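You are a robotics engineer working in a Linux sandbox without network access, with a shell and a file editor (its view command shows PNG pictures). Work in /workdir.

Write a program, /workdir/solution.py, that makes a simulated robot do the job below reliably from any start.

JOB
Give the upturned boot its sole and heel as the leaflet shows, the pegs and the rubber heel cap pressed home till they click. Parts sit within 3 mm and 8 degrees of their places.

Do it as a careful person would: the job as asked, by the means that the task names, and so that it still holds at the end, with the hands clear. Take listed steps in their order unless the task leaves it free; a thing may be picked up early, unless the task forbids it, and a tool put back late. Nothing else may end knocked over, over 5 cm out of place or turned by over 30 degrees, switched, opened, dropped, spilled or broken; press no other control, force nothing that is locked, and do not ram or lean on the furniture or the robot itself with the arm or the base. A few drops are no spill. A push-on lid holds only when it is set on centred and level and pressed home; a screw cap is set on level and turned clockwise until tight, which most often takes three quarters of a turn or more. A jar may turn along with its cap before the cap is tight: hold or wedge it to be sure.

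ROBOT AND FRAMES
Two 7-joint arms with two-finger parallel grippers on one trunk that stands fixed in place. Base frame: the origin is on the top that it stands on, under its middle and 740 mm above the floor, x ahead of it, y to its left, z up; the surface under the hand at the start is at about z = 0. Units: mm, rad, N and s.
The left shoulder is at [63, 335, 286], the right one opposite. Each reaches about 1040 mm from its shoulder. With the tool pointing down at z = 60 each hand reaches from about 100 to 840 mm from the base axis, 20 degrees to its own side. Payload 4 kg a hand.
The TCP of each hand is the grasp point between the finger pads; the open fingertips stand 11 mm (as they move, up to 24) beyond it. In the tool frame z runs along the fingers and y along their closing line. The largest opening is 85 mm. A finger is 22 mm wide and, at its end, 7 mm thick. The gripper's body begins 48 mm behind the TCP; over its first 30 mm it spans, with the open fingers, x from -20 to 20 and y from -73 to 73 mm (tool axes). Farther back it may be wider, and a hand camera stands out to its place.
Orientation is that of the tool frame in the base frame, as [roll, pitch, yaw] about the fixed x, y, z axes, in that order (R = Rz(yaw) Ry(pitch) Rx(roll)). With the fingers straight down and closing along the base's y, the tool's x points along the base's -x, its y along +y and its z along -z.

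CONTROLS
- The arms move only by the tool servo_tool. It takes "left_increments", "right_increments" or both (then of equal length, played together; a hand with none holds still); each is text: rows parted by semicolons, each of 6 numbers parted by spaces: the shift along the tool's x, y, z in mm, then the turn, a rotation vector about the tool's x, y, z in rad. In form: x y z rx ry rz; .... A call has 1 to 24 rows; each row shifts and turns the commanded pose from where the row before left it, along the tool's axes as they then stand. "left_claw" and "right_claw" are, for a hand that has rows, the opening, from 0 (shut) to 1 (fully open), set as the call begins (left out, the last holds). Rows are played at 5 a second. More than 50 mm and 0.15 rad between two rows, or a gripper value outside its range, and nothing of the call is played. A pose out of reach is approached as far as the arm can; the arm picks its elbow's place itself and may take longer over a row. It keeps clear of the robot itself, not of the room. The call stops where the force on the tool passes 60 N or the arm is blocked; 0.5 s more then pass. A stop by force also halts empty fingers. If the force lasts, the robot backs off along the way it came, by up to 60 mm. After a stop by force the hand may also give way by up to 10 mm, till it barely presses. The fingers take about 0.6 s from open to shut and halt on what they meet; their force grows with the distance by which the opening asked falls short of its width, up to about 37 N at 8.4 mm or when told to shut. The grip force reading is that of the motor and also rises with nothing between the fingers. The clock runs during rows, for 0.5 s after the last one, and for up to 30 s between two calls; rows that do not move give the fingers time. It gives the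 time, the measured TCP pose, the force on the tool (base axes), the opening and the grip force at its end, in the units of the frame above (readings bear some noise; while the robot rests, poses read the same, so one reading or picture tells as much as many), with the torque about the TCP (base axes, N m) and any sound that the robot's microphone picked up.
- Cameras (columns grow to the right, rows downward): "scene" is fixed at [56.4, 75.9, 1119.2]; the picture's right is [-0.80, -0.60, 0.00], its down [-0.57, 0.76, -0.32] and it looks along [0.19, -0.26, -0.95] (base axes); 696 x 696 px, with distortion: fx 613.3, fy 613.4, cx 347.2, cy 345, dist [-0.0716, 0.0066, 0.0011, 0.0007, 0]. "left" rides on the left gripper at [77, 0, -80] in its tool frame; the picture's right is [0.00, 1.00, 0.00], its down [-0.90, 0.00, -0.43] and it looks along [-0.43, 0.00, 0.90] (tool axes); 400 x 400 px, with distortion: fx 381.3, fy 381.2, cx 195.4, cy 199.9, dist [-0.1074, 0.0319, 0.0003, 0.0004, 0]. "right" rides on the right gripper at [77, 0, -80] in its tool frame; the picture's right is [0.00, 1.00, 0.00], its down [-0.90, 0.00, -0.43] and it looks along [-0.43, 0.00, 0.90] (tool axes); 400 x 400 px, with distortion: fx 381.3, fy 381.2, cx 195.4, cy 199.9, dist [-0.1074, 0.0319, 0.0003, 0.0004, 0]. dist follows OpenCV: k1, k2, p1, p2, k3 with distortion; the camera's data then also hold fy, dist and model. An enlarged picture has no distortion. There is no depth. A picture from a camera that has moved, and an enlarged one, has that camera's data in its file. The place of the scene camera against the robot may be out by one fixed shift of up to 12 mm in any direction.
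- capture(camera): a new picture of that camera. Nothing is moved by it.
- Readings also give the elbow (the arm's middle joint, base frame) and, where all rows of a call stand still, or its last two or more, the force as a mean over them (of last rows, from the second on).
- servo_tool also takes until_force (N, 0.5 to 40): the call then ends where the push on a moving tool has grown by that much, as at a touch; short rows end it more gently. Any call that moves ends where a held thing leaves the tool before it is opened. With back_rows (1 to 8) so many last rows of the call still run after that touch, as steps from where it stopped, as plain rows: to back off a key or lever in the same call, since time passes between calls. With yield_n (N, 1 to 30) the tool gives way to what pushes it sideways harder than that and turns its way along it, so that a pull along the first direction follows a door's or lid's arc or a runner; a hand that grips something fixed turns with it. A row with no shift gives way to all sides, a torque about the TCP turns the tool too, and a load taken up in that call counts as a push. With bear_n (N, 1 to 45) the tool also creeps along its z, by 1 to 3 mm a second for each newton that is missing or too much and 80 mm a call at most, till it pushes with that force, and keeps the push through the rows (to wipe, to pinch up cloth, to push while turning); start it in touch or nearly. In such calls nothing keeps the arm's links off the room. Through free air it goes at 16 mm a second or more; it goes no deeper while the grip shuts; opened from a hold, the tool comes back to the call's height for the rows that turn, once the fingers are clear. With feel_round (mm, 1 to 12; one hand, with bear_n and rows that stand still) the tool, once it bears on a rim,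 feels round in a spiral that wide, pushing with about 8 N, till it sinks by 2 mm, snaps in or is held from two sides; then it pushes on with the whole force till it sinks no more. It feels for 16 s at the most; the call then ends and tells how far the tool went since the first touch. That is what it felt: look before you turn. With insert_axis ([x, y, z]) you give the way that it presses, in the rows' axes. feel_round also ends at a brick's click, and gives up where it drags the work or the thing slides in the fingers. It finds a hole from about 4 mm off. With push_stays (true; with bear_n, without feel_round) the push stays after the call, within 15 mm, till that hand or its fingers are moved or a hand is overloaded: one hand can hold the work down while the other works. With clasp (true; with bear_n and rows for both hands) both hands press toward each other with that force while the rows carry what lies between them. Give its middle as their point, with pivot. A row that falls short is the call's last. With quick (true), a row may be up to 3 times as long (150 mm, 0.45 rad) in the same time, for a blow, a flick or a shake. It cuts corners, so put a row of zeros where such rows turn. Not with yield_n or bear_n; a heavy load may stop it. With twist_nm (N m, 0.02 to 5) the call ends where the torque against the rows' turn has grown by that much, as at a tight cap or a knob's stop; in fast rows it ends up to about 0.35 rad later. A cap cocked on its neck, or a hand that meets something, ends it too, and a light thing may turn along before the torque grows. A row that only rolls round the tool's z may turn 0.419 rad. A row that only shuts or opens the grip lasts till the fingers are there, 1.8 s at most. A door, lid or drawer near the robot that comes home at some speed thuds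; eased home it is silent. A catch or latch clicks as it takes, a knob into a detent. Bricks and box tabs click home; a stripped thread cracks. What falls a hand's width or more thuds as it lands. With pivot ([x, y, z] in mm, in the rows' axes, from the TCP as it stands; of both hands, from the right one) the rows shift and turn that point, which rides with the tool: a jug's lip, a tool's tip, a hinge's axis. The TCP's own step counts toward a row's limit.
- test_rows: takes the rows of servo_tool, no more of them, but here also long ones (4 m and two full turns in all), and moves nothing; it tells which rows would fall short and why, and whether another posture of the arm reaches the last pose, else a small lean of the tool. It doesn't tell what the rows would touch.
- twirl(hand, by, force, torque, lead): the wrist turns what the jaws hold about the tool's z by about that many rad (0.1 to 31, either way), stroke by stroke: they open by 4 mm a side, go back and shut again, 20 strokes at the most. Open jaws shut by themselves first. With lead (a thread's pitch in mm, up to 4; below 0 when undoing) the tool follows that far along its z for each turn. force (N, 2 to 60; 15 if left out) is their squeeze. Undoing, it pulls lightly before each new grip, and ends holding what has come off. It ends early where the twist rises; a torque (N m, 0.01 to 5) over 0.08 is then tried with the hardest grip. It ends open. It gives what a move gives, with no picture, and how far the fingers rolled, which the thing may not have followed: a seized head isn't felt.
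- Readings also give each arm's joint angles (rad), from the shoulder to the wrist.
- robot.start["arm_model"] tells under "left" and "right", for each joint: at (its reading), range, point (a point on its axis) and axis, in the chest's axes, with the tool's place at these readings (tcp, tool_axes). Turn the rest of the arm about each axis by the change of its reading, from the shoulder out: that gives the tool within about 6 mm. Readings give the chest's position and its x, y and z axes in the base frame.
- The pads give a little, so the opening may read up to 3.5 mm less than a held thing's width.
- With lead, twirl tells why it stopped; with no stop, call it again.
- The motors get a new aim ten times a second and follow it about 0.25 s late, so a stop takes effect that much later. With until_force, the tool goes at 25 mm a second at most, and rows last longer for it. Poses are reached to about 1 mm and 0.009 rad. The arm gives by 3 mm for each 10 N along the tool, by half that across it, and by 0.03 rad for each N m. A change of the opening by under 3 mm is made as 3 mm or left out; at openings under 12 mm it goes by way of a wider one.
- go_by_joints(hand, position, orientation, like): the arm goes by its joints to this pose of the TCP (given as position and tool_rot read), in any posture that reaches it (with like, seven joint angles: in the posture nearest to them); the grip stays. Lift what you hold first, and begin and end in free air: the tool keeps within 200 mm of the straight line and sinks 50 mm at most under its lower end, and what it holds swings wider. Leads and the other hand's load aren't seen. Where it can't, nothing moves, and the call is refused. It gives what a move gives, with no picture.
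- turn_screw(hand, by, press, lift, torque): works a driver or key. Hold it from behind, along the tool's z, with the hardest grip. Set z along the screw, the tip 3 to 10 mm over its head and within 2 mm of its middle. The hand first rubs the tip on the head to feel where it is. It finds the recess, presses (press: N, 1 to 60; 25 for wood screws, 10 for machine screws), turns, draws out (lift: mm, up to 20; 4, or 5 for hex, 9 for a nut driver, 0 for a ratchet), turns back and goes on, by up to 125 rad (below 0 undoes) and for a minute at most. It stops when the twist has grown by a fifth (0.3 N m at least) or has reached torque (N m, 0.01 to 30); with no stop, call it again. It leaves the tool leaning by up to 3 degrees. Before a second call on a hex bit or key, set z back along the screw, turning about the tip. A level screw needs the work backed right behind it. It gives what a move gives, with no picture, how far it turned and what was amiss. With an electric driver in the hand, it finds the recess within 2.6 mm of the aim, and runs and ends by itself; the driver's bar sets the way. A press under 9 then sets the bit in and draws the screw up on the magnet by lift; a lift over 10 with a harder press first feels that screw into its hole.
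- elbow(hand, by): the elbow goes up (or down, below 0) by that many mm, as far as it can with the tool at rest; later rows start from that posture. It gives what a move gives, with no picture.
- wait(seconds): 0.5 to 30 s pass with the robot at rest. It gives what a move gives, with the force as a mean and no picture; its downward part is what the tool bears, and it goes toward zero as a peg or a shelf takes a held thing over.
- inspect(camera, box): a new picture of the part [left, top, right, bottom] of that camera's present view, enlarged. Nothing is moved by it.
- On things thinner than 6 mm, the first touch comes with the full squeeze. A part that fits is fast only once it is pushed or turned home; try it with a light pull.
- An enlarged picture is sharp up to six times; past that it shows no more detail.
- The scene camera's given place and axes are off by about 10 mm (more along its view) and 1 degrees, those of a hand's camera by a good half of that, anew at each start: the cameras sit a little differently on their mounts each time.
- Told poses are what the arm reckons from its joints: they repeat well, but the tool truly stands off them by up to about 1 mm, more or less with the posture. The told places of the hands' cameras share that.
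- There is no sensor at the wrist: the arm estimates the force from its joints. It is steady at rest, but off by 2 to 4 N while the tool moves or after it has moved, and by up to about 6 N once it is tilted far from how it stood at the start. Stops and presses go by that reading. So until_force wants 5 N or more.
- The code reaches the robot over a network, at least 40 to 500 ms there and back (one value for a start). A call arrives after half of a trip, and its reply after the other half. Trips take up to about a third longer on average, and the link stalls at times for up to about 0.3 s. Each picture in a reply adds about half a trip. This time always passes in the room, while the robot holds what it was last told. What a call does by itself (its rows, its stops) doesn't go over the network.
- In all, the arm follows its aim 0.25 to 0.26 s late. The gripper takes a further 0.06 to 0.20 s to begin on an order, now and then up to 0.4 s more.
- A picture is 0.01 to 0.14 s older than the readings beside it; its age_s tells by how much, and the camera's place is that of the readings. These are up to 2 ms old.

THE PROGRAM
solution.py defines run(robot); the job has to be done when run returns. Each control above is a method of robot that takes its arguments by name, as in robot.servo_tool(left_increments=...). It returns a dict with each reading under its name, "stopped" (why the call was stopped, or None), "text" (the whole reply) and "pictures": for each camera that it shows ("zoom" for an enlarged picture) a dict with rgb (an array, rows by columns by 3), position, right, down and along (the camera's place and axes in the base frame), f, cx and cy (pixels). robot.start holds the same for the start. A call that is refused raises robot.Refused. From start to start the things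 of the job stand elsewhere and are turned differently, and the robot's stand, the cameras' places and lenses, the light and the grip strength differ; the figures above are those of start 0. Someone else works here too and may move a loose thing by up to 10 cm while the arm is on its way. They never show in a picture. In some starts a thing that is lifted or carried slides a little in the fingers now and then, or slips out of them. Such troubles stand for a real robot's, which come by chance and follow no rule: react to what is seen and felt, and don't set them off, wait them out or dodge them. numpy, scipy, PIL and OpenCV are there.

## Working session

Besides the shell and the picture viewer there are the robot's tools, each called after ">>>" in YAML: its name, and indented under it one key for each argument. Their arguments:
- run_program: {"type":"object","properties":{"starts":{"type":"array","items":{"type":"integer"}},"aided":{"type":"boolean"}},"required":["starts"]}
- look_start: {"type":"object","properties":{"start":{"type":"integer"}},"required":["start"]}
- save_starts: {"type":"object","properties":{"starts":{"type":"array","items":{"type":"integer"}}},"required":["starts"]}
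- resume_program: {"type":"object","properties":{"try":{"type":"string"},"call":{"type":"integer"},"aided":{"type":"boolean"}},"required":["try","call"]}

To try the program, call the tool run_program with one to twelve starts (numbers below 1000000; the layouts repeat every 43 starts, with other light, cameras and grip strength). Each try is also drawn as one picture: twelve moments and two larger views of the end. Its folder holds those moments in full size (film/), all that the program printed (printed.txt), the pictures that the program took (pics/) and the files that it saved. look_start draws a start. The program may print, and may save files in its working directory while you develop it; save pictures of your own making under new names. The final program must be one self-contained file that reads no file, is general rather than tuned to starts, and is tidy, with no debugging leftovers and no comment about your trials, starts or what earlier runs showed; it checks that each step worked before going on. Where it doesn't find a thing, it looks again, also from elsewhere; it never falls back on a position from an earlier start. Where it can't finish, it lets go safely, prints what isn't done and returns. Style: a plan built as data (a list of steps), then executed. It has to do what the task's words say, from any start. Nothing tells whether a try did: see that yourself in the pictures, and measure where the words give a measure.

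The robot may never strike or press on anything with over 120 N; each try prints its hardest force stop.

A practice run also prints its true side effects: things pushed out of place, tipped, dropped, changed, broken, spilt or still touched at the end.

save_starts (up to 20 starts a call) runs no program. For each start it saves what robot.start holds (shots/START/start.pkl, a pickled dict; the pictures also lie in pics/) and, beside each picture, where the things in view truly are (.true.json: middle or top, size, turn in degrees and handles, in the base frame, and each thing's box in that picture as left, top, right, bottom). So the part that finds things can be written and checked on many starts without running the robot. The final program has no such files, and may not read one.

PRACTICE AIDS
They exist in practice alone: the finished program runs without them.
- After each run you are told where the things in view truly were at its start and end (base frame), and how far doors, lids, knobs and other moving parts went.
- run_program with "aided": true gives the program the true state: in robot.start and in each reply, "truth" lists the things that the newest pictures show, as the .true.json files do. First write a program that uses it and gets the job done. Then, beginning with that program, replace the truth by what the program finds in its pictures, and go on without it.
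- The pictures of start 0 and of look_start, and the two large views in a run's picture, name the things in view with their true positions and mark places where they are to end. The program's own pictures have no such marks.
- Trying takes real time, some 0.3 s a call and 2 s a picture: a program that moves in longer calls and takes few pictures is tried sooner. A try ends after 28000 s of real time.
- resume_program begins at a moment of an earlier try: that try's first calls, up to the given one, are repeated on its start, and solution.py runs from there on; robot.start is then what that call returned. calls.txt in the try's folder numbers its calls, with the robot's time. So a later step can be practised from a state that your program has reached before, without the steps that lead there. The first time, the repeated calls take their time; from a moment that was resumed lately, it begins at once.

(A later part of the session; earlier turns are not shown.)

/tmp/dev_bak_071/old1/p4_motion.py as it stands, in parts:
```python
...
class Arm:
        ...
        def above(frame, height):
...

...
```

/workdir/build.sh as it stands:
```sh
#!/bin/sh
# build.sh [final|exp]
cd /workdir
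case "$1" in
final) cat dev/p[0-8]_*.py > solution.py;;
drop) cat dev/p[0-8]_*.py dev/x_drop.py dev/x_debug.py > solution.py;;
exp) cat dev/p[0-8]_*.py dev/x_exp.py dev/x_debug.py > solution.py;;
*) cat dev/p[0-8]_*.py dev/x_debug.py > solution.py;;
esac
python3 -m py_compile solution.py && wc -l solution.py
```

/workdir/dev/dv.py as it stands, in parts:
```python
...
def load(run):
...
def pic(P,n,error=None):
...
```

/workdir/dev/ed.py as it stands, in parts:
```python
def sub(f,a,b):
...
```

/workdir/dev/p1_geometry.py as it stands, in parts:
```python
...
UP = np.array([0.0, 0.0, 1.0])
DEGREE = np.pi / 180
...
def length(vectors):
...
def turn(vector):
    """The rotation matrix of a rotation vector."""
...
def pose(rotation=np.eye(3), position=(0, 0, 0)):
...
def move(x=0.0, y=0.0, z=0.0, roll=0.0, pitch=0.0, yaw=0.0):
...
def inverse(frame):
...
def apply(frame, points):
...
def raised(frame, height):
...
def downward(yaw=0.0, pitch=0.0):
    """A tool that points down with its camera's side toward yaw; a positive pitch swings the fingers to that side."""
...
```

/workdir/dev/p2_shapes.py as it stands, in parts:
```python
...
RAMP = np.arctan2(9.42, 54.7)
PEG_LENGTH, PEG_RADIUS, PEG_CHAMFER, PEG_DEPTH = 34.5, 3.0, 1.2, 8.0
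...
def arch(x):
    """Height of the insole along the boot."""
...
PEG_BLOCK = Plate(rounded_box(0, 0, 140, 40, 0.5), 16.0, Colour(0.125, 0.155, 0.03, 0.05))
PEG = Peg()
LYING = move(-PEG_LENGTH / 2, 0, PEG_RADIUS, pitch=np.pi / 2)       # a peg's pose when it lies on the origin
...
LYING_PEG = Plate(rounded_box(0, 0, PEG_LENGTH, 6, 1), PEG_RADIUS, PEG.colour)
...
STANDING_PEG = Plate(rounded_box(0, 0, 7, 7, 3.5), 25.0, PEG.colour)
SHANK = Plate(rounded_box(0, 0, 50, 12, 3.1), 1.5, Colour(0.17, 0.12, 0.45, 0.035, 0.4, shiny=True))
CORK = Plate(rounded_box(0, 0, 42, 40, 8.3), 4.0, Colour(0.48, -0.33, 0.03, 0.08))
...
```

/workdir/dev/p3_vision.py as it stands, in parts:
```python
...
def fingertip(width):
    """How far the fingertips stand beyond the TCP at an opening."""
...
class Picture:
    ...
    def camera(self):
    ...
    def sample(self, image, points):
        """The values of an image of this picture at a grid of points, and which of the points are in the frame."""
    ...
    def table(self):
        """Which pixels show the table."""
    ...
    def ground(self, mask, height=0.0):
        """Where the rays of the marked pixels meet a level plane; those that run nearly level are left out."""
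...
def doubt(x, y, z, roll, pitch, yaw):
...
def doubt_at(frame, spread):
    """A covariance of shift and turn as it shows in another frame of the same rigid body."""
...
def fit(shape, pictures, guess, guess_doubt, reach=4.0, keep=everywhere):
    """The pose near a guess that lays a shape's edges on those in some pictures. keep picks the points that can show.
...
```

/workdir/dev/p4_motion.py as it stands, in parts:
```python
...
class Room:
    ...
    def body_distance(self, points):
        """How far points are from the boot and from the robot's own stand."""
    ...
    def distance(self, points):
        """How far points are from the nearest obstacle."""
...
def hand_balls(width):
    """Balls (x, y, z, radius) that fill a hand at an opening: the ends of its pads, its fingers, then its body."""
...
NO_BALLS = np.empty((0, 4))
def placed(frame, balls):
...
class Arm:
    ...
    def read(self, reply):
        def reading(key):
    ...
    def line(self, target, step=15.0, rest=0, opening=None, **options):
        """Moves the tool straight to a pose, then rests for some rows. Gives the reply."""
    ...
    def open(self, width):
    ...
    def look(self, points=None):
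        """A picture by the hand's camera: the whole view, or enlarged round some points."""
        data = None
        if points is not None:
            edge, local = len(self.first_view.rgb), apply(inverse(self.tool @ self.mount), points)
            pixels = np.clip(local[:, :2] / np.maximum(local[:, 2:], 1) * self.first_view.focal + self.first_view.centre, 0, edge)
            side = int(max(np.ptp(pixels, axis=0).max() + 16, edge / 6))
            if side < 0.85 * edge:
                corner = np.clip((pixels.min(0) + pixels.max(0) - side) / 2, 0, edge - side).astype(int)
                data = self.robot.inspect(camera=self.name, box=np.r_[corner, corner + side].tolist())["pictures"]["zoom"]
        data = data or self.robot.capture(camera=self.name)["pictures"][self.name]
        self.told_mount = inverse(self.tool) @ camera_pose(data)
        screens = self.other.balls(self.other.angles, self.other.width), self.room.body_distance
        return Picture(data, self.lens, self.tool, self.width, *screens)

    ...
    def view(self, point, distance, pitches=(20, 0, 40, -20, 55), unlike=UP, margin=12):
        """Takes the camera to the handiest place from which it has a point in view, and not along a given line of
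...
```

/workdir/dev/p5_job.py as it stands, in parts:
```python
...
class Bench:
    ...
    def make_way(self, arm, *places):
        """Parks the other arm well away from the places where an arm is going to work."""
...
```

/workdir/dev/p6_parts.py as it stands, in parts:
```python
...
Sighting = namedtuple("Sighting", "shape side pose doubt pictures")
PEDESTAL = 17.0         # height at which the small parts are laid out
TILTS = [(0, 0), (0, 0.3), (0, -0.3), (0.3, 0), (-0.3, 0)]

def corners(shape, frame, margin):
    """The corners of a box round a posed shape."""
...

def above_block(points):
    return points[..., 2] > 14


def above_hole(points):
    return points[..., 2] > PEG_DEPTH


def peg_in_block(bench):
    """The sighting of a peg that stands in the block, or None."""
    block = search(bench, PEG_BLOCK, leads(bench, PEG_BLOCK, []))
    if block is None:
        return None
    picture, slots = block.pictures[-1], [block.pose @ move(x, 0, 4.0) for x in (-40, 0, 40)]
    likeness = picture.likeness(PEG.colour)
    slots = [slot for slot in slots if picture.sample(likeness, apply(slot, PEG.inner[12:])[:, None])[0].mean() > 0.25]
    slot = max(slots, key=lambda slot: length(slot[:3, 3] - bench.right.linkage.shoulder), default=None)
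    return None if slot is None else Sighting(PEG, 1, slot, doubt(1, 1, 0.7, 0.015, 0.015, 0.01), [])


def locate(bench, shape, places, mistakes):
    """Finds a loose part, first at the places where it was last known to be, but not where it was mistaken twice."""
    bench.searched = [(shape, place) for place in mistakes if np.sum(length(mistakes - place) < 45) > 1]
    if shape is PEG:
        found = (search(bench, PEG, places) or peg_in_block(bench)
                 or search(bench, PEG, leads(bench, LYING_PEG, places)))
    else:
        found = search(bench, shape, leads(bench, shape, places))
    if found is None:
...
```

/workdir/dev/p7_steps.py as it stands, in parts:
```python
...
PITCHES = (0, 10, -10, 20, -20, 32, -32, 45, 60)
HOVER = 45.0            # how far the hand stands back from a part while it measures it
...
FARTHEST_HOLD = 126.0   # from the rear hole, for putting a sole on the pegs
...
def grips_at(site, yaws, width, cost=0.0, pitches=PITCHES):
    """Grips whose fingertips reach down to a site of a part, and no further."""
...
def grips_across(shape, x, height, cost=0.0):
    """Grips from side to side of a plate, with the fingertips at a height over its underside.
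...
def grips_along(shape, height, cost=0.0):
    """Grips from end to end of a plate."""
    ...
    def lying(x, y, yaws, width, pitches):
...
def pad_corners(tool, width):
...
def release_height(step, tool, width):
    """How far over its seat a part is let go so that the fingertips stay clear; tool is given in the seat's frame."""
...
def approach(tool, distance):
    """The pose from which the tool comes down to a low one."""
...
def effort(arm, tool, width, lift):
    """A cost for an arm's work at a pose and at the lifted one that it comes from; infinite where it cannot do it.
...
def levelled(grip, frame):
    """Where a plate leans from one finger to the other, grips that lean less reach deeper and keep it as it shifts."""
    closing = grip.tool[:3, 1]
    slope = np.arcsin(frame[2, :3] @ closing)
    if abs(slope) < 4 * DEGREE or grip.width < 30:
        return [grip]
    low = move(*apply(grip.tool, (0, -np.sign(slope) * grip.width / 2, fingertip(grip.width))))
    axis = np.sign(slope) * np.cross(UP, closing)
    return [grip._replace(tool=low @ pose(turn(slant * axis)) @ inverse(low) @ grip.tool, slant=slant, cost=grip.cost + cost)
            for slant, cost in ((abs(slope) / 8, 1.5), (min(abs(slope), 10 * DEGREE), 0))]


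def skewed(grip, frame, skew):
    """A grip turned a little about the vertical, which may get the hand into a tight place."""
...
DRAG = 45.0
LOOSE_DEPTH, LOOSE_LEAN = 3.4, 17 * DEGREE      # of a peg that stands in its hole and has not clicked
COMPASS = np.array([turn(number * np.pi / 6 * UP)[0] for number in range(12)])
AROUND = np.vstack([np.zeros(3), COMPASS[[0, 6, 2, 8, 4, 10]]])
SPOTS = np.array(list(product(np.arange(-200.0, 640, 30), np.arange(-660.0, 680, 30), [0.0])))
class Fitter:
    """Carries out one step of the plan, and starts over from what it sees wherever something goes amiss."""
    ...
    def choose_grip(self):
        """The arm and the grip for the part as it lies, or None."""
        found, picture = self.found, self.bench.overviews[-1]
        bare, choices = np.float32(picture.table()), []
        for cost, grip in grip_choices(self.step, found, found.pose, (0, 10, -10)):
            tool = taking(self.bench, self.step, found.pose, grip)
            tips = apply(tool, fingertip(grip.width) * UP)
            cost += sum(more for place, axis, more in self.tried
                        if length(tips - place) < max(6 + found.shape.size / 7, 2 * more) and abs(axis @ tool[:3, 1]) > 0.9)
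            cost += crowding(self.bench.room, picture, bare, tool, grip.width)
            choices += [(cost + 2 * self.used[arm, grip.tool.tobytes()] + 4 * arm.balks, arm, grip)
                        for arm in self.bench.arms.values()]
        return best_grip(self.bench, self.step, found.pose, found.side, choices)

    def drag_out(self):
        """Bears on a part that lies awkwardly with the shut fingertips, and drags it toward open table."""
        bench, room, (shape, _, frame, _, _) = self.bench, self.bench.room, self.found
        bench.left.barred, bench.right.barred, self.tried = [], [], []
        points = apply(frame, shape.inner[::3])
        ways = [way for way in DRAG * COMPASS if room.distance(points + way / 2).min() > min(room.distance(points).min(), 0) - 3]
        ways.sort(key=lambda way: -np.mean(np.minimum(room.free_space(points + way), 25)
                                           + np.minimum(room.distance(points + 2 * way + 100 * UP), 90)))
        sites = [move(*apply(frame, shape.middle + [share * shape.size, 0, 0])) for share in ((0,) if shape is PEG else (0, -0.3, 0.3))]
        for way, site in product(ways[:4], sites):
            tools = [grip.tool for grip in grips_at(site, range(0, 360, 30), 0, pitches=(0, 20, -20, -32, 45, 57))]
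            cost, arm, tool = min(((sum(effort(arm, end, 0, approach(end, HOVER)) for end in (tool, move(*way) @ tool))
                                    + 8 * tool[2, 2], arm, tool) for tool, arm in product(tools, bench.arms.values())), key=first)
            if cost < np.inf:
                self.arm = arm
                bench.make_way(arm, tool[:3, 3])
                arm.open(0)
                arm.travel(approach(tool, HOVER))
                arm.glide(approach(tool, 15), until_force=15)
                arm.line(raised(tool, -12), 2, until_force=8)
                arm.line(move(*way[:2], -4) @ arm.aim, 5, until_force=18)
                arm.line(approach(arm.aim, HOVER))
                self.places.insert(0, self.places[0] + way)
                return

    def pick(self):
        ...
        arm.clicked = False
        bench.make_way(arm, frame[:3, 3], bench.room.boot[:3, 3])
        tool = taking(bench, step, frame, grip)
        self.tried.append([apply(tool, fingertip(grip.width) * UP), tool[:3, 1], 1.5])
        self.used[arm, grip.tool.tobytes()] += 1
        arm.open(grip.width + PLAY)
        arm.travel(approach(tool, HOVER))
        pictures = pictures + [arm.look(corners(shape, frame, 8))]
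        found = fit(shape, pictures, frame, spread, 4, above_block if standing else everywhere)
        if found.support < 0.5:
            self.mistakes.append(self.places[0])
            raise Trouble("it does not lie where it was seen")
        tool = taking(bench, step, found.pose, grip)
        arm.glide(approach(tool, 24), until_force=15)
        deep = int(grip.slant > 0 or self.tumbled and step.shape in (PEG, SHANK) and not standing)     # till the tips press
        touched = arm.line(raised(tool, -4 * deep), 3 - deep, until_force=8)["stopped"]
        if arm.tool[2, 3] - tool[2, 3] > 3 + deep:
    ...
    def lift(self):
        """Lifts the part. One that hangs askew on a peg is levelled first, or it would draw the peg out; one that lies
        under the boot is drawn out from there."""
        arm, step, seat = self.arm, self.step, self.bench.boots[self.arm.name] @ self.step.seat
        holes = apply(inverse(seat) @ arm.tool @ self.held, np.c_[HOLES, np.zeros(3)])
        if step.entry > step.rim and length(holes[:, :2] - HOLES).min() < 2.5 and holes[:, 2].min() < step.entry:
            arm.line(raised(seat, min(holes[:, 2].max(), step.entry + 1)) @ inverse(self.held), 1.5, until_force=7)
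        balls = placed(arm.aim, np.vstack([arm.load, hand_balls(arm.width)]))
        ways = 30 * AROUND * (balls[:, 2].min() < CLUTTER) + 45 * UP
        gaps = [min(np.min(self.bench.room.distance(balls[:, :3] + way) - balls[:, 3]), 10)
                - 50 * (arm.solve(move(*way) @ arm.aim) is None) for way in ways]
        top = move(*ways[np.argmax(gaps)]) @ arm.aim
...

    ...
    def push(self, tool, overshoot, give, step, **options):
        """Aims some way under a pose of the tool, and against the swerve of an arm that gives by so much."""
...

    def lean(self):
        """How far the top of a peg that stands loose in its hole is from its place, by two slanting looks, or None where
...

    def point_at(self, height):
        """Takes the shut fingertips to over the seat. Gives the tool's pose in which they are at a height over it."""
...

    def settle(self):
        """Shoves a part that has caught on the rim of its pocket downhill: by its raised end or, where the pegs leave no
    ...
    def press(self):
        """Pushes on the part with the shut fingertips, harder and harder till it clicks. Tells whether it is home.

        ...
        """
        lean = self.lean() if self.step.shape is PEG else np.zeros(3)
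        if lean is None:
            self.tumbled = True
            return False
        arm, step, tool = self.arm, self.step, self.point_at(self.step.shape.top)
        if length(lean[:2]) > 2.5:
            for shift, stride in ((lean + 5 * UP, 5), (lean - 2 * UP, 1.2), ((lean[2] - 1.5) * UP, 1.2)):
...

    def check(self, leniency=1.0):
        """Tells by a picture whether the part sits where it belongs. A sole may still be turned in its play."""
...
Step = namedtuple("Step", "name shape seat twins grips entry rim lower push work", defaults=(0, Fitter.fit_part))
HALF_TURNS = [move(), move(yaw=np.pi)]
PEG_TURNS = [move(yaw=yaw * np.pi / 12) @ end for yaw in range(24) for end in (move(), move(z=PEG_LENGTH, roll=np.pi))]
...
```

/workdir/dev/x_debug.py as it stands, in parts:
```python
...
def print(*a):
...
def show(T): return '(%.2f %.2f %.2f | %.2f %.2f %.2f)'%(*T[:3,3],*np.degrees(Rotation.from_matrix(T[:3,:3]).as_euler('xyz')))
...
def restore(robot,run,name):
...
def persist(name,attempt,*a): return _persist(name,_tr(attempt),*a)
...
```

View /workdir/pics/a.png

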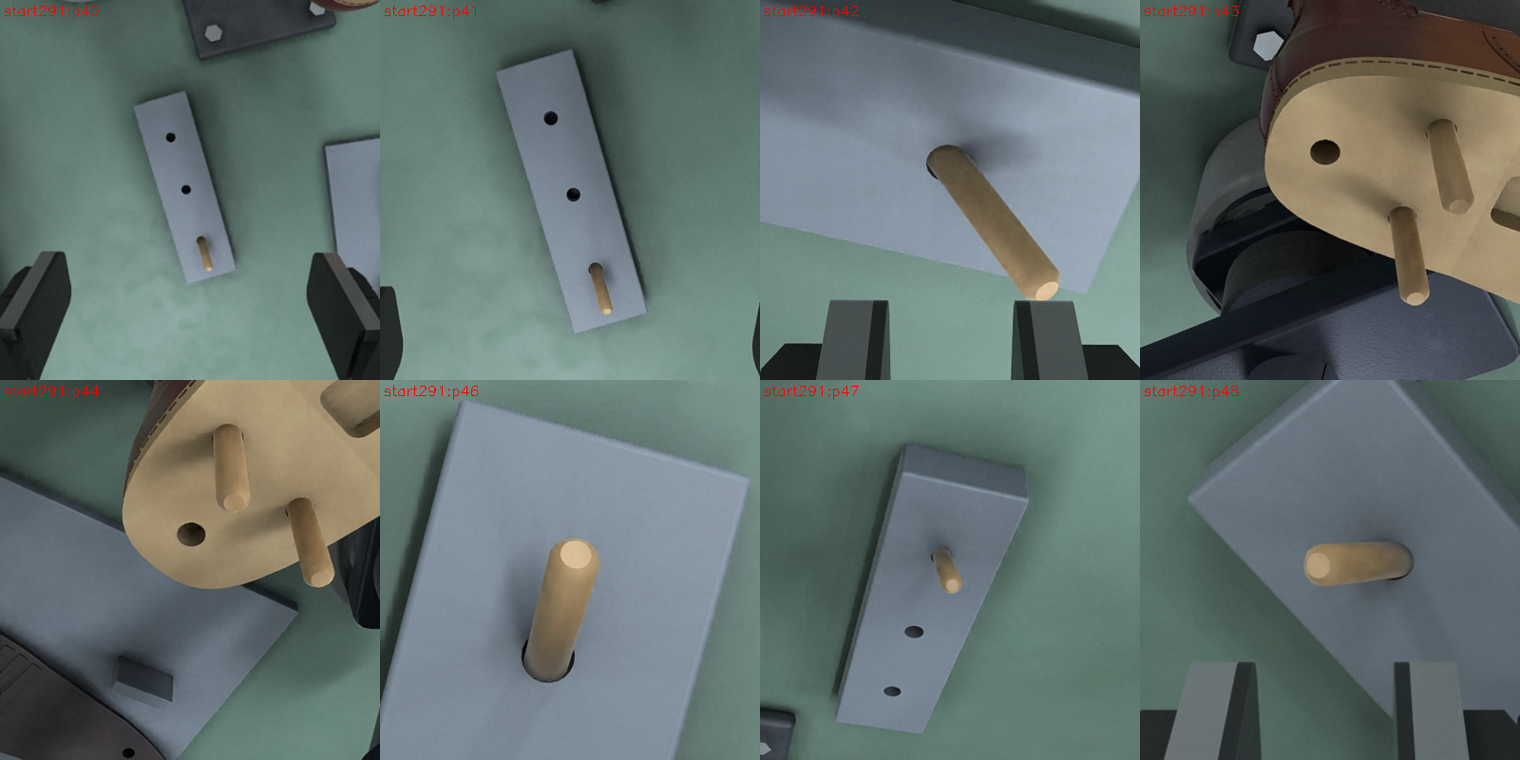

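```bash
cd /workdir; ./build.sh >/dev/null; cd dev; cat dv.py | head -40; cat > /tmp/t.py <<'E'
from dv import *
P,F=load('115_start291')
blk=F[22][4][0]
print(show(blk) if 'show' in globals() else blk)
for x in (-40,0,40):
    print(apply(blk,(x,0,4)))
slot=blk@move(-40,0,4)
mouth=slot@move(z=12)
for ns in ((46,48),(48,46),(42,46),(46,47),(53,58),(48,53)):
    pics=[pic(P,n) for n in ns]
    leans = [mouth @ pose(turn(LOOSE_LEAN * way)) @ move(z=-LOOSE_DEPTH) for way in [np.zeros(3), *COMPASS]]
    spread = doubt_at(move(z=PEG_LENGTH / 2 - LOOSE_DEPTH), doubt(0.5, 0.5, 0.5, 0.08, 0.08, 0.01))
    best = max((fit(PEG, pics, frame, spread, 4, above_hole) for frame in leans + [slot]), key=lambda found: found.support - found.misfit)
    g=inverse(mouth)@best.pose
    print(ns,best.support,best.misfit,g[:3,3].round(1),np.degrees(np.arccos(g[2,2])).round(1),apply(best.pose,PEG_LENGTH*UP).round(1))
E
PYTHONPATH=. python3 /tmp/t.py
```

```text
from lib import *
def load(run):
    d=glob.glob(f'/workdir/runs/{run}*/debug.pkl')[-1] if '_' not in run else f'/workdir/runs/{run}/debug.pkl'
    return pickle.load(open(d,'rb'))
def pic(P,n,error=None):
    r=P[n]; l=Lens(); l.error=r['error'] if error is None else error; l.table_hue=r['hue']; p=Picture(r['data'],l,r['tool'],r['width']); return p
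if __name__=='__main__':
    P,F=load(sys.argv[1]); ims=[]
    for a in sys.argv[2:]:
        if a[0]=='p': im=pic(P,int(a[1:])).rgb*1.2
        else:
            k=0 if a[-1]=='a' else -1; name,n,g,gd,f,e=F[int(a.rstrip('a'))][:6]; im=drawn(pic(P,n[k],e[k]),globals()[name],f[0])
        im=np.ascontiguousarray(im); cv2.putText(im,a,(3,16),0,0.6,(255,0,0),2); ims.append(im)
    sheet(ims,'/workdir/pics/a.png',min(4,len(ims)),380,1)Traceback (most recent call last):
  File "/tmp/t.py", line 1, in <module>
    from dv import *
  File "/workdir/dev/dv.py", line 1, in <module>
    from lib import *
  File "/workdir/dev/lib.py", line 3, in <module>
    for f in sorted(glob.glob('/workdir/dev/p[0-8]_*.py')): exec(compile(open(f).read(),f,'exec'))
                                                            ~~~~^^^^^^^^^^^^^^^^^^^^^^^^^^^^^^^^^^
  File "/workdir/dev/p1_geometry.py", line 9, in <module>
    import cv2
ModuleNotFoundError: No module named 'cv2'
```

```bash
cd /workdir/dev; PYTHONPATH=.:$PYTHONPATH python3 /tmp/t.py; cat ed.py
```

```text
(166.64 -128.64 -0.49 | 0.11 0.07 136.22)
[ 195.52 -156.31    3.55]
[ 166.64 -128.64    3.51]
[ 137.76 -100.96    3.46]
(46, 48) 0.9411764705882353 0.033604374720561304 [ 1.4  0.4 -2.7] 28.2 [ 206.  -166.8   43.2]
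(48, 46) 0.9803921568627451 0.05064172787975735 [ 2.3 -1.  -3. ] 28.0 [ 206.5 -165.    43. ]
(42, 46) 0.9607843137254902 0.05657972316063236 [ 2.4 -1.  -2.9] 28.4 [ 206.5 -165.    43. ]
(46, 47) 0.9607843137254902 0.09443469573820464 [ 1.4 -0.6 -3.1] 27.7 [ 206.6 -165.8   43. ]
(53, 58) 0.39215686274509803 0.1179113826097205 [ 1.4  1.5 -2.8] 27.7 [ 208.5 -162.    43.3]
(48, 53) 1.0 0.02389634861201663 [ 1.8  0.2 -2.7] 28.8 [ 206.6 -166.1   43.1]
def sub(f,a,b):
    import glob
    f=glob.glob(f'/workdir/dev/{f}*.py')[0]
    s=open(f).read(); assert s.count(a)==1,(f,a,s.count(a)); open(f,'w').write(s.replace(a,b))
```

```bash
cd /workdir/dev; cat > /tmp/e1.py <<'E'
from ed import *
sub('p7','''LOOSE_DEPTH, LOOSE_LEAN = 3.4, 17 * DEGREE      # of a peg that stands in its hole and has not clicked
COMPASS = np.array([turn(number * np.pi / 6 * UP)[0] for number in range(12)])
''','')
s=open('p7_steps.py').read()
a=s.index('    def lean(self):'); b=s.index('    def point_at(')
s=s[:a]+s[b:]
open('p7_steps.py','w').write(s)
sub('p7','''        lean = self.lean() if self.step.shape is PEG else np.zeros(3)
        if lean is None:
            self.tumbled = True
            return False
        arm, step, tool = self.arm, self.step, self.point_at(self.step.shape.top)
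''','''        arm, step, seat = self.arm, self.step, self.bench.boots[self.arm.name] @ self.step.seat
        frame = standing_peg(self.bench, arm, seat, PEG_DEPTH, 17 * DEGREE) if step.shape is PEG else seat
        if frame is None:
            self.tumbled = True
            return False
        lean, tool = (frame - seat)[:3] @ (0, 0, step.shape.top, 1), self.point_at(step.shape.top)
''')
sub('p6','''TILTS = [''','''SLOT_DEPTH = 12.0       # of the pegs' slots in their block
LOOSE_DEPTH = 3.3       # how deep a peg stands that leans in the mouth of a hole
COMPASS = np.array([turn(number * np.pi / 6 * UP)[0] for number in range(12)])
TILTS = [''')
sub('p6','''def above_block(points):
    return points[..., 2] > 14


def above_hole(points):
    return points[..., 2] > PEG_DEPTH


def peg_in_block(bench):
    """The sighting of a peg that stands in the block, or None."""
''','''def above_hole(points):
    return points[..., 2] > SLOT_DEPTH + 2


def standing_peg(bench, arm, seat, depth, lean):
    """The pose of a peg in a hole of some depth, where it either stands on its seat or leans in the mouth by about
    some angle. It takes two slanting looks, and gives None where they show no peg."""
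    pictures, sight = [], -UP
    bench.make_way(arm, seat[:3, 3])
    while len(pictures) < 2 and arm.view(apply(seat, PEG.middle), 150, (-10, 0, 55, 20), unlike=sight):
        pictures.append(arm.look(corners(PEG, seat, 8 + depth)))
        sight = pictures[-1].camera[:3, 2]
    if not pictures:
        return None
    frames = [seat @ move(z=depth) @ pose(turn(lean * way)) @ move(z=-LOOSE_DEPTH) for way in [np.zeros(3), *COMPASS]]
    spread = doubt_at(move(z=PEG_LENGTH / 2 - LOOSE_DEPTH), doubt(0.5, 0.5, 0.5, 0.08, 0.08, 0.01))
    best = max((fit(PEG, pictures, frame, spread, 4, lambda points: points[..., 2] > depth) for frame in frames + [seat]),
               key=lambda found: found.support - found.misfit)
    return best.pose if best.support > 0.6 else None


def peg_in_block(bench, upset):
    """The sighting of a peg that stands in the block, or None. One that may have been upset gets a closer look."""
''')
sub('p6','''block.pose @ move(x, 0, 4.0) for''','''block.pose @ move(x, 0, PEG_BLOCK.top - SLOT_DEPTH) for''')
sub('p6','''    slots = [slot for slot in slots if picture.sample(likeness, apply(slot, PEG.inner[12:])[:, None])[0].mean() > 0.25]
    slot = max(slots, key=lambda slot: length(slot[:3, 3] - bench.right.linkage.shoulder), default=None)
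    return None if slot is None else Sighting(PEG, 1, slot, doubt(1, 1, 0.7, 0.015, 0.015, 0.01), [])
''','''    for slot in sorted(slots, key=lambda slot: -length(slot[:3, 3] - bench.right.linkage.shoulder)):
        if picture.sample(likeness, apply(slot, PEG.inner[12:17 if upset else None])[:, None])[0].mean() > 0.25:
            frame = standing_peg(bench, bench.active, slot, SLOT_DEPTH, 25 * DEGREE) if upset else slot
            if frame is not None:
                return Sighting(PEG, 1, frame, doubt(1, 1, 0.7, 0.015, 0.015, 0.01), [])
    return None
''')
sub('p6','''peg_in_block(bench)
                 or''','''peg_in_block(bench, bool(places))
                 or''')
sub('p7','above_block if standing','above_hole if standing')
E
PYTHONPATH=.:$PYTHONPATH python3 /tmp/e1.py; grep -n "above_\|LOOSE" p*.py x_*.py; cat /workdir/runs/115_start291/calls.txt | sed -n 98,110p | cut -c1-200
```

```text
p6_parts.py:9:LOOSE_DEPTH = 3.3       # how deep a peg stands that leans in the mouth of a hole
p6_parts.py:147:def above_hole(points):
p6_parts.py:161:    frames = [seat @ move(z=depth) @ pose(turn(lean * way)) @ move(z=-LOOSE_DEPTH) for way in [np.zeros(3), *COMPASS]]
p6_parts.py:162:    spread = doubt_at(move(z=PEG_LENGTH / 2 - LOOSE_DEPTH), doubt(0.5, 0.5, 0.5, 0.08, 0.08, 0.01))
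p7_steps.py:341:        found = fit(shape, pictures, frame, spread, 4, above_hole if standing else everywhere)
98 219.2 s servo_tool
99 221.3 s servo_tool
100 222.9 s servo_tool
101 224.6 s servo_tool
102 226.2 s servo_tool
103 226.2 s inspect
104 229.7 s go_by_joints
105 231.8 s go_by_joints
106 233.0 s go_by_joints
107 233.0 s inspect
108 234.7 s wait
109 236.1 s go_by_joints
110 238.1 s servo_tool
```

```bash
cd /workdir; cat > dev/x_exp.py <<'E'


def experiment(robot):
    b,plan=restore(robot,RUN,'peg 3')
    for a in b.arms.values(): a.aim=a.tool
    b.room.shoulders=np.array(b.room.shoulders)
    f=Fitter(b,plan[0]); f.places=[np.array([64,100,10.])]; f.tumbled=True
    persist('peg 3',plan[0].work,f)
RUN='115_start291'
E
./build.sh exp
```

```text
2142 solution.py
```

>>> resume_program:
  try: "115_start291"
  call: 108

```text
start 291: the program ran to its end; ended at 303 s after 32 calls; force stops 0; side effects: none; picture: runs/121_start291/film.png
truly, at the start (base frame, mm): leather midsole middle [195.0, 142.0, 9.0], turned -131.0 degrees; rubber outsole middle [-137.0, 183.0, 18.0], turned 46.0 degrees; brown heel lift middle [494.0, -118.0, 19.0], turned -51.0 degrees; cream heel lift middle [387.0, 14.0, 19.0], turned -51.0 degrees; red heel lift middle [441.0, -53.0, 19.0], turned -51.0 degrees; steel shank middle [310.0, -50.0, 19.0], turned -51.0 degrees; cork filler middle [364.0, -116.0, 19.0], turned -51.0 degrees; beech peg middle [197.0, -155.0, 21.0], turned -44.0 degrees; rubber heel cap middle [416.0, -182.0, 21.0], turned -51.0 degrees; heel board middle [399.0, -87.0, 9.0], turned -51.0 degrees; leaflet middle [263.0, 358.0, 133.0], turned -44.0 degrees; peg block middle [168.0, -127.0, 8.0], turned -44.0 degrees
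truly, at the end (base frame, mm): leather midsole middle [195.0, 142.0, 9.0], turned -131.0 degrees; rubber outsole middle [-137.0, 183.0, 18.0], turned 46.0 degrees; brown heel lift middle [494.0, -118.0, 19.0], turned -51.0 degrees; cream heel lift middle [387.0, 14.0, 19.0], turned -51.0 degrees; red heel lift middle [441.0, -53.0, 19.0], turned -51.0 degrees; steel shank middle [310.0, -50.0, 19.0], turned -51.0 degrees; cork filler middle [364.0, -116.0, 19.0], turned -51.0 degrees; beech peg middle [72.0, 77.0, 152.0], turned -45.0 degrees; beech peg middle [88.0, 94.0, 152.0], turned 28.0 degrees; beech peg middle [64.0, 101.0, 152.0], turned -15.0 degrees; rubber heel cap middle [416.0, -182.0, 21.0], turned -51.0 degrees; sole board middle [-123.0, 192.0, 14.0], turned -28.0 degrees; peg block middle [167.0, -128.0, 8.0], turned -44.0 degrees; leaflet middle [263.0, 358.0, 133.0], turned -44.0 degrees; heel board middle [399.0, -87.0, 9.0], turned -51.0 degrees
```

```bash
cd /workdir; ./build.sh final; cat > /tmp/unused.py <<'E'
import ast,re,collections
src=open('/workdir/solution.py').read(); t=ast.parse(src)
loads=collections.Counter()
for n in ast.walk(t):
    if isinstance(n,ast.Name) and isinstance(n.ctx,ast.Load): loads[n.id]+=1
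    if isinstance(n,ast.Attribute) and isinstance(n.ctx,ast.Load): loads[n.attr]+=1
for n in ast.walk(t):
    if isinstance(n,(ast.FunctionDef,ast.ClassDef)) and not loads[n.name] and not n.name.startswith('__'): print('unused def',n.name,n.lineno)
    if isinstance(n,ast.Attribute) and isinstance(n.ctx,ast.Store) and not loads[n.attr]: print('unused attr',n.attr,n.lineno)
    if isinstance(n,(ast.Import,ast.ImportFrom)):
        for a in n.names:
            if not loads[a.asname or a.name]: print('unused import',a.name)
for n in t.body:
    if isinstance(n,ast.Assign):
        for m in ast.walk(n):
            if isinstance(m,ast.Name) and isinstance(m.ctx,ast.Store) and not loads[m.id]: print('unused global',m.id)
for f in ast.walk(t):
    if isinstance(f,ast.FunctionDef):
        st={m.id for m in ast.walk(f) if isinstance(m,ast.Name) and isinstance(m.ctx,ast.Store)}|{a.arg for a in f.args.args}
        ld={m.id for m in ast.walk(f) if isinstance(m,ast.Name) and isinstance(m.ctx,ast.Load)}
        for v in st-ld-{'_','self'}: print('unused local',f.name,v)
E
python3 /tmp/unused.py; cd dev; awk 'length>120{print FILENAME":"FNR": "length": "$0}' p[0-8]_*.py
```

```text
2008 solution.py
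unused local edges eye
p3_vision.py:112: 121:         """How well each pixel matches a colour, from 0 to 1. A shiny one also counts by standing out from its ground."""
p3_vision.py:178: 122:         found = offsets[peak] + step * np.clip((after - before) / np.maximum(4 * top - 2 * (before + after), 1e-6), -1, 1)
p3_vision.py:241: 122:     """The best places for a level shape whose top is at a height, by colour: anywhere in the picture, or near a point."""
p4_motion.py:32: 122:         self.space = 10 * cv2.distanceTransform(cv2.morphologyEx(cells, cv2.MORPH_CLOSE, np.ones((3, 3))), cv2.DIST_L2, 3)
p4_motion.py:74: 123:         """Whether a loose thing can lie where these points are: on the table, a board or, with some overhang, the boot."""
p4_motion.py:78: 123:             return self.body_distance(middle[None])[0] > -10 and cv2.pointPolygonTest(table, tuple(middle[:2]), True) > -25
p4_motion.py:224: 122:         self.angles, self.width, self.grip_force = reading("joint angles"), float(reading("width")), reading("grip_force")
p4_motion.py:235: 126:         hand = placed(reckoned if tool is None else tool, np.vstack([hand_balls(width), self.load[:len(self.load) * loaded]]))
p4_motion.py:292: 125:                 for other in sorted(others, key=lambda other: (len(other) > 1) * length(other[-1].angles - stop.angles))[:3]:
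p4_motion.py:377: 130:             pixels = np.clip(local[:, :2] / np.maximum(local[:, 2:], 1) * self.first_view.focal + self.first_view.centre, 0, edge)
p4_motion.py:381: 122:                 data = self.robot.inspect(camera=self.name, box=np.r_[corner, corner + side].tolist())["pictures"]["zoom"]
p5_job.py:15: 121: PARKED = [(180, 310, -8), (270, 330, 0), (400, 400, 10), (380, 660, 40)]        # reach, height and pitch of an idle hand
p5_job.py:97: 121:             tool = move(*idle.linkage.shoulder[:2], height, yaw=yaw * DEGREE) @ move(reach) @ downward(0, pitch * DEGREE)
p6_parts.py:40: 127:         looks = [(LYING_PEG, LYING, doubt(8, 4, 4, 0.1, 0.05, 0.01)), (STANDING_PEG, move(), doubt(4, 4, 5, 0.01, 0.01, 0.01))]
p6_parts.py:163: 122:     best = max((fit(PEG, pictures, frame, spread, 4, lambda points: points[..., 2] > depth) for frame in frames + [seat]),
p7_steps.py:41: 126:     return [grip._replace(cost=cost + (grip.pitch and 8 * max(taper * np.cos(yaw * DEGREE) / np.tan(grip.pitch * DEGREE), 0)))
p7_steps.py:58: 122:     grips += [skewed(grip, LYING, skew * DEGREE) for skew in (35, -35) for grip in lying(0, 0, (0, 180), 18, PITCHES[:7])]
p7_steps.py:64: 121:     """Off its pedestal, level fingertips tend to ride over it, while the corners of tilted ones catch its thin plate."""
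p7_steps.py:67: 122:     return [grip._replace(cost=grip.cost + riding * (abs(grip.pitch) < 15)) for grip in grips + grips_along(shape, -1, 4)]
p7_steps.py:151: 125:         if height <= (0 if step.shape is PEG else step.entry + 2) and pad_corners(grasp, width)[:, 0].mean() < FARTHEST_HOLD:
p7_steps.py:164: 125:     return [grip._replace(tool=low @ pose(turn(slant * axis)) @ inverse(low) @ grip.tool, slant=slant, cost=grip.cost + cost)
p7_steps.py:281: 122:         return self.arm.view(middle, 130 + self.step.shape.size / 3, (-10, 0, 10, 55)) and (self.check() or self.settle())
p7_steps.py:291: 124:                         if length(tips - place) < max(6 + found.shape.size / 7, 2 * more) and abs(axis @ tool[:3, 1]) > 0.9)
p7_steps.py:302: 129:         ways = [way for way in DRAG * COMPASS if room.distance(points + way / 2).min() > min(room.distance(points).min(), 0) - 3]
p7_steps.py:305: 136:         sites = [move(*apply(frame, shape.middle + [share * shape.size, 0, 0])) for share in ((0,) if shape is PEG else (0, -0.3, 0.3))]
p7_steps.py:309: 130:                                     + 8 * tool[2, 2], arm, tool) for tool, arm in product(tools, bench.arms.values())), key=first)
p7_steps.py:347: 124:         deep = int(grip.slant > 0 or self.tumbled and step.shape in (PEG, SHANK) and not standing)     # till the tips press
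p7_steps.py:394: 124:         sighted, tips = inverse(arm.told_mount) @ self.held, move(z=-fingertip(arm.width)) @ self.held @ move(*shape.middle)
p7_steps.py:413: 124:                 spread += doubt(0, 0, 20, 1, 0, 0) * self.grip.slant ** 2 + doubt(10, 0, 0, 0, 0, 0.4) * self.grip.skew ** 2
p7_steps.py:441: 122:         arm.line(raised(seat @ grasp, max(release_height(self.step, grasp, self.grip.width), height)), 1.5, until_force=8)
p7_steps.py:444: 121:         """Tries the pegs in their holes, straight down and then a little to each side. Gives where the part sinks in."""
p7_steps.py:484: 127:             if arm.clicked or min(heights, default=0) < -2 or self.push(tool, overshoot, give, 1.2, until_force=20)["stopped"]:
p7_steps.py:518: 121:         """Shoves a part that has caught on the rim of its pocket downhill: by its raised end or, where the pegs leave no
p7_steps.py:602: 127:             height = max(-bottoms[part].min() - 2, 2.5 - bottoms[:part.start].min(), -pad_corners(tool, arm.width)[:, 2].min())
p7_steps.py:662: 127:     Step("steel shank", SHANK, move(66.5, 0, arch(66.5), pitch=-RAMP) @ move(z=-6), HALF_TURNS, shank_grips, 8, 6, Fitter.lay),
```

```bash
cd /workdir/dev; sed -n 276,300p p4_motion.py
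```

```text
            return None
        least = np.minimum(np.minimum(*[self.travel_gaps(end.angles) for end in ends]) - 3, 10)
        if self.way_clear(self.angles, ends[1].angles, least):
            return ends[1:]
        trees, chance = [[[end]] for end in ends], self.chance
        for trial in range(160):
            own, others = trees[trial % 2], trees[1 - trial % 2]
            way = own[chance.integers(len(own)) * (trial > 5)]
            if trial < 6:
                tool = raised(way[-1].tool, max(CRUISE + 80 * (trial // 2 - 1) - way[-1].tool[2, 3], 30))
            else:
                tool = way[-1].tool @ nudge(gap(way[-1].tool, others[0][0].tool) * chance.uniform(-0.1, 0.4))
                tool = move(*chance.normal(20 * UP, 60)) @ tool @ move(yaw=chance.normal(0, 0.5))
            stop = Stop(tool, self.solve(tool))
            if stop.angles is not None and self.way_clear(way[-1].angles, stop.angles, least):
                own.append(way + [stop])
                for other in sorted(others, key=lambda other: (len(other) > 1) * length(other[-1].angles - stop.angles))[:3]:
                    if self.way_clear(stop.angles, other[-1].angles, least):
                        return (own[-1] + other[::-1])[::1 - 2 * (trial % 2)][1:]
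        return None

    def call(self, control, **arguments):
        try:
            reply = getattr(self.robot, control)(**arguments)
        except self.robot.Refused as refusal:
```

```bash
cd /workdir/dev; mkdir -p old2; cp p[0-8]_*.py old2/; cat > /tmp/e1.py <<'E'
from ed import *
sub('p3','"""How well each pixel matches a colour, from 0 to 1. A shiny one also counts by standing out from its ground."""','"""How well each pixel matches a colour, from 0 to 1. A shiny one also counts by standing out."""')
sub('p3','''        found = offsets[peak] + step * np.clip((after - before) / np.maximum(4 * top - 2 * (before + after), 1e-6), -1, 1)
''','''        bend = np.maximum(4 * top - 2 * (before + after), 1e-6)
        found = offsets[peak] + step * np.clip((after - before) / bend, -1, 1)
''')
sub('p3','"""The best places for a level shape whose top is at a height, by colour: anywhere in the picture, or near a point."""','"""The best places by colour for a level shape whose top is at a height: all over the picture, or near a point."""')
sub('p4','''        self.space = 10 * cv2.distanceTransform(cv2.morphologyEx(cells, cv2.MORPH_CLOSE, np.ones((3, 3))), cv2.DIST_L2, 3)
''','''        cells = cv2.morphologyEx(cells, cv2.MORPH_CLOSE, np.ones((3, 3)))
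        self.space = 10 * cv2.distanceTransform(cells, cv2.DIST_L2, 3)
''')
sub('p4','"""Whether a loose thing can lie where these points are: on the table, a board or, with some overhang, the boot."""','"""Whether a loose thing can lie at these points: on the table, a board or, with some overhang, the boot."""')
sub('p4','''            return self.body_distance(middle[None])[0] > -10 and cv2.pointPolygonTest(table, tuple(middle[:2]), True) > -25
''','''            inside = cv2.pointPolygonTest(table, tuple(middle[:2]), True)
            return inside > -25 and self.body_distance(middle[None])[0] > -10
''')
sub('p4','''        self.angles, self.width, self.grip_force = reading("joint angles"), float(reading("width")), reading("grip_force")
''','''        self.angles = reading("joint angles")
        self.width, self.grip_force = float(reading("width")), float(reading("grip_force"))
''')
sub('p4','''        hand = placed(reckoned if tool is None else tool, np.vstack([hand_balls(width), self.load[:len(self.load) * loaded]]))
        return np.vstack([hand, np.c_[links, np.full(len(links), 56)]])
''','''        hand = np.vstack([hand_balls(width), self.load if loaded else NO_BALLS])
        return np.vstack([placed(reckoned if tool is None else tool, hand), np.c_[links, np.full(len(links), 56)]])
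''')
sub('p4','''                for other in sorted(others, key=lambda other: (len(other) > 1) * length(other[-1].angles - stop.angles))[:3]:
''','''                nearest = sorted(others, key=lambda other: (len(other) > 1) * length(other[-1].angles - stop.angles))
                for other in nearest[:3]:
''')
sub('p4','''            edge, local = len(self.first_view.rgb), apply(inverse(self.tool @ self.mount), points)
            pixels = np.clip(local[:, :2] / np.maximum(local[:, 2:], 1) * self.first_view.focal + self.first_view.centre, 0, edge)
''','''            whole, local = self.first_view, apply(inverse(self.tool @ self.mount), points)
            edge = len(whole.rgb)
            pixels = np.clip(local[:, :2] / np.maximum(local[:, 2:], 1) * whole.focal + whole.centre, 0, edge)
''')
sub('p4','''                data = self.robot.inspect(camera=self.name, box=np.r_[corner, corner + side].tolist())["pictures"]["zoom"]
''','''                box = np.r_[corner, corner + side].tolist()
                data = self.robot.inspect(camera=self.name, box=box)["pictures"]["zoom"]
''')
sub('p5','(380, 660, 40)]        # reach','(380, 660, 40)]     # reach')
sub('p5','''            tool = move(*idle.linkage.shoulder[:2], height, yaw=yaw * DEGREE) @ move(reach) @ downward(0, pitch * DEGREE)
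''','''            bearing = move(*idle.linkage.shoulder[:2], height, yaw=yaw * DEGREE)
            tool = bearing @ move(reach) @ downward(0, pitch * DEGREE)
''')
sub('p6','''        looks = [(LYING_PEG, LYING, doubt(8, 4, 4, 0.1, 0.05, 0.01)), (STANDING_PEG, move(), doubt(4, 4, 5, 0.01, 0.01, 0.01))]
''','''        looks = [(LYING_PEG, LYING, doubt(8, 4, 4, 0.1, 0.05, 0.01)),
                 (STANDING_PEG, move(), doubt(4, 4, 5, 0.01, 0.01, 0.01))]
''')
sub('p6','''    best = max((fit(PEG, pictures, frame, spread, 4, lambda points: points[..., 2] > depth) for frame in frames + [seat]),
               key=lambda found: found.support - found.misfit)
''','''    fits = [fit(PEG, pictures, frame, spread, 4, above(depth)) for frame in frames + [seat]]
    best = max(fits, key=lambda found: found.support - found.misfit)
''')
sub('p6','''def above_hole(points):
    return points[..., 2] > SLOT_DEPTH + 2
''','''def above(height):
    """Picks the points of a peg that stand out of a hole."""
    return lambda points: points[..., 2] > height
''')
sub('p7','above_hole if standing','above(SLOT_DEPTH + 2) if standing')
sub('p7','''    return [grip._replace(cost=cost + (grip.pitch and 8 * max(taper * np.cos(yaw * DEGREE) / np.tan(grip.pitch * DEGREE), 0)))
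            for yaw in (0, 180) for grip in grips_at(site, [yaw], np.ptp(sides))]
''','''    return [grip._replace(cost=cost + (grip.pitch and 8 * max(slope / np.tan(grip.pitch * DEGREE), 0)))
            for yaw, slope in ((0, taper), (180, -taper)) for grip in grips_at(site, [yaw], np.ptp(sides))]
''')
sub('p7','''    grips += [skewed(grip, LYING, skew * DEGREE) for skew in (35, -35) for grip in lying(0, 0, (0, 180), 18, PITCHES[:7])]
''','''    grips += [skewed(grip, LYING, skew * DEGREE) for skew in (35, -35)
              for grip in lying(0, 0, (0, 180), 18, PITCHES[:7])]
''')
sub('p7','''    """Off its pedestal, level fingertips tend to ride over it, while the corners of tilted ones catch its thin plate."""
    grips = grips_across(shape, 0, -1) + grips_across(shape, -14, -1, 3) + grips_across(shape, 14, -1, 3)
''','''    """Off its pedestal, level fingertips tend to ride over its thin plate, which the corners of tilted ones catch."""
    grips = grips_across(shape, 0, -1) + grips_across(shape, -14, -1, 3) + grips_across(shape, 14, -1, 3)
    grips += grips_along(shape, -1, 4)
''')
sub('p7','for grip in grips + grips_along(shape, -1, 4)]','for grip in grips]')
sub('p7','''        if height <= (0 if step.shape is PEG else step.entry + 2) and pad_corners(grasp, width)[:, 0].mean() < FARTHEST_HOLD:
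''','''        low_enough = height <= (0 if step.shape is PEG else step.entry + 2)
        if low_enough and pad_corners(grasp, width)[:, 0].mean() < FARTHEST_HOLD:
''')
sub('p7','''    axis = np.sign(slope) * np.cross(UP, closing)
    return [grip._replace(tool=low @ pose(turn(slant * axis)) @ inverse(low) @ grip.tool, slant=slant, cost=grip.cost + cost)
''','''    axis, tool = np.sign(slope) * np.cross(UP, closing), inverse(low) @ grip.tool
    return [grip._replace(tool=low @ pose(turn(slant * axis)) @ tool, slant=slant, cost=grip.cost + cost)
''')
sub('p7','''        return self.arm.view(middle, 130 + self.step.shape.size / 3, (-10, 0, 10, 55)) and (self.check() or self.settle())
''','''        in_view = self.arm.view(middle, 130 + self.step.shape.size / 3, (-10, 0, 10, 55))
        return in_view and (self.check() or self.settle())
''')
sub('p7','''        bare, choices = np.float32(picture.table()), []
''','''        bare, near, choices = np.float32(picture.table()), 6 + found.shape.size / 7, []
''')
sub('p7','max(6 + found.shape.size / 7, 2 * more)','max(near, 2 * more)')
sub('p7','''        ways = [way for way in DRAG * COMPASS if room.distance(points + way / 2).min() > min(room.distance(points).min(), 0) - 3]
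''','''        least = min(room.distance(points).min(), 0) - 3
        ways = [way for way in DRAG * COMPASS if room.distance(points + way / 2).min() > least]
''')
sub('p7','''        sites = [move(*apply(frame, shape.middle + [share * shape.size, 0, 0])) for share in ((0,) if shape is PEG else (0, -0.3, 0.3))]
''','''        shares = (0,) if shape is PEG else (0, -0.3, 0.3)
        sites = [move(*apply(frame, shape.middle + [share * shape.size, 0, 0])) for share in shares]
''')
sub('p7','''            cost, arm, tool = min(((sum(effort(arm, end, 0, approach(end, HOVER)) for end in (tool, move(*way) @ tool))
                                    + 8 * tool[2, 2], arm, tool) for tool, arm in product(tools, bench.arms.values())), key=first)
''','''            choices = [(sum(effort(arm, end, 0, approach(end, HOVER)) for end in (tool, move(*way) @ tool))
                        + 8 * tool[2, 2], arm, tool) for tool, arm in product(tools, bench.arms.values())]
            cost, arm, tool = min(choices, key=first)
''')
sub('p7','''        deep = int(grip.slant > 0 or self.tumbled and step.shape in (PEG, SHANK) and not standing)     # till the tips press
''','''        # For what is hard to catch, the fingers go on down till their tips press.
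        deep = int(grip.slant > 0 or self.tumbled and step.shape in (PEG, SHANK) and not standing)
''')
sub('p7','''        sighted, tips = inverse(arm.told_mount) @ self.held, move(z=-fingertip(arm.width)) @ self.held @ move(*shape.middle)
''','''        sighted = inverse(arm.told_mount) @ self.held
        tips = move(z=-fingertip(arm.width)) @ self.held @ move(*shape.middle)
''')
sub('p7','''                spread += doubt(0, 0, 20, 1, 0, 0) * self.grip.slant ** 2 + doubt(10, 0, 0, 0, 0, 0.4) * self.grip.skew ** 2
''','''                spread += doubt(0, 0, 20, 1, 0, 0) * self.grip.slant ** 2
                spread += doubt(10, 0, 0, 0, 0, 0.4) * self.grip.skew ** 2
''')
sub('p7','''        arm.line(raised(seat @ grasp, max(release_height(self.step, grasp, self.grip.width), height)), 1.5, until_force=8)
''','''        height = max(release_height(self.step, grasp, self.grip.width), height)
        arm.line(raised(seat @ grasp, height), 1.5, until_force=8)
''')
sub('p7','"""Tries the pegs in their holes, straight down and then a little to each side. Gives where the part sinks in."""','"""Tries the pegs in their holes, straight down and then a little aside. Gives where the part sinks in."""')
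sub('p7','''            if arm.clicked or min(heights, default=0) < -2 or self.push(tool, overshoot, give, 1.2, until_force=20)["stopped"]:
''','''            ended = arm.clicked or min(heights, default=0) < -2
            if ended or self.push(tool, overshoot, give, 1.2, until_force=20)["stopped"]:
''')
sub('p7','''by its raised end or, where the pegs leave no
        room for that,''','''by its raised end or, where the pegs leave
        no room for that,''')
sub('p7','''            height = max(-bottoms[part].min() - 2, 2.5 - bottoms[:part.start].min(), -pad_corners(tool, arm.width)[:, 2].min())
''','''            height = -min(bottoms[part].min() + 2, bottoms[:part.start].min() - 2.5, *pad_corners(tool, arm.width)[:, 2])
''')
sub('p7','''    Step("steel shank", SHANK, move(66.5, 0, arch(66.5), pitch=-RAMP) @ move(z=-6), HALF_TURNS, shank_grips, 8, 6, Fitter.lay),
    Step("cork filler", CORK, move(118.2, 2.9, arch(118) - 4), HALF_TURNS, cork_grips, 4, 4, Fitter.lay),
''','''    Step("steel shank", SHANK, SHANK_SEAT, HALF_TURNS, shank_grips, 8, 6, Fitter.lay),
    Step("cork filler", CORK, CORK_SEAT, HALF_TURNS, cork_grips, 4, 4, Fitter.lay),
''')
sub('p7','''HALF_TURNS = [''','''SHANK_SEAT = move(66.5, 0, arch(66.5), pitch=-RAMP) @ move(z=-6)
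CORK_SEAT = move(118.2, 2.9, arch(118) - 4)
HALF_TURNS = [''')
E
PYTHONPATH=.:$PYTHONPATH python3 /tmp/e1.py; awk 'length>120{print FILENAME":"FNR": "length": "$0}' p[0-8]_*.py; cd ..; ./build.sh
```

```text
p7_steps.py:614: 121:             height = -min(bottoms[part].min() + 2, bottoms[:part.start].min() - 2.5, *pad_corners(tool, arm.width)[:, 2])
2157 solution.py
```

```bash
cd /workdir/dev; cat > /tmp/e1.py <<'E'
from ed import *
sub('p7','''            height = -min(bottoms[part].min() + 2, bottoms[:part.start].min() - 2.5, *pad_corners(tool, arm.width)[:, 2])
''','''            tips = pad_corners(tool, arm.width)[:, 2]
            height = -min(bottoms[part].min() + 2, bottoms[:part.start].min() - 2.5, tips.min())
''')
E
PYTHONPATH=.:$PYTHONPATH python3 /tmp/e1.py; cd ..; ./build.sh
```

```text
2158 solution.py
```

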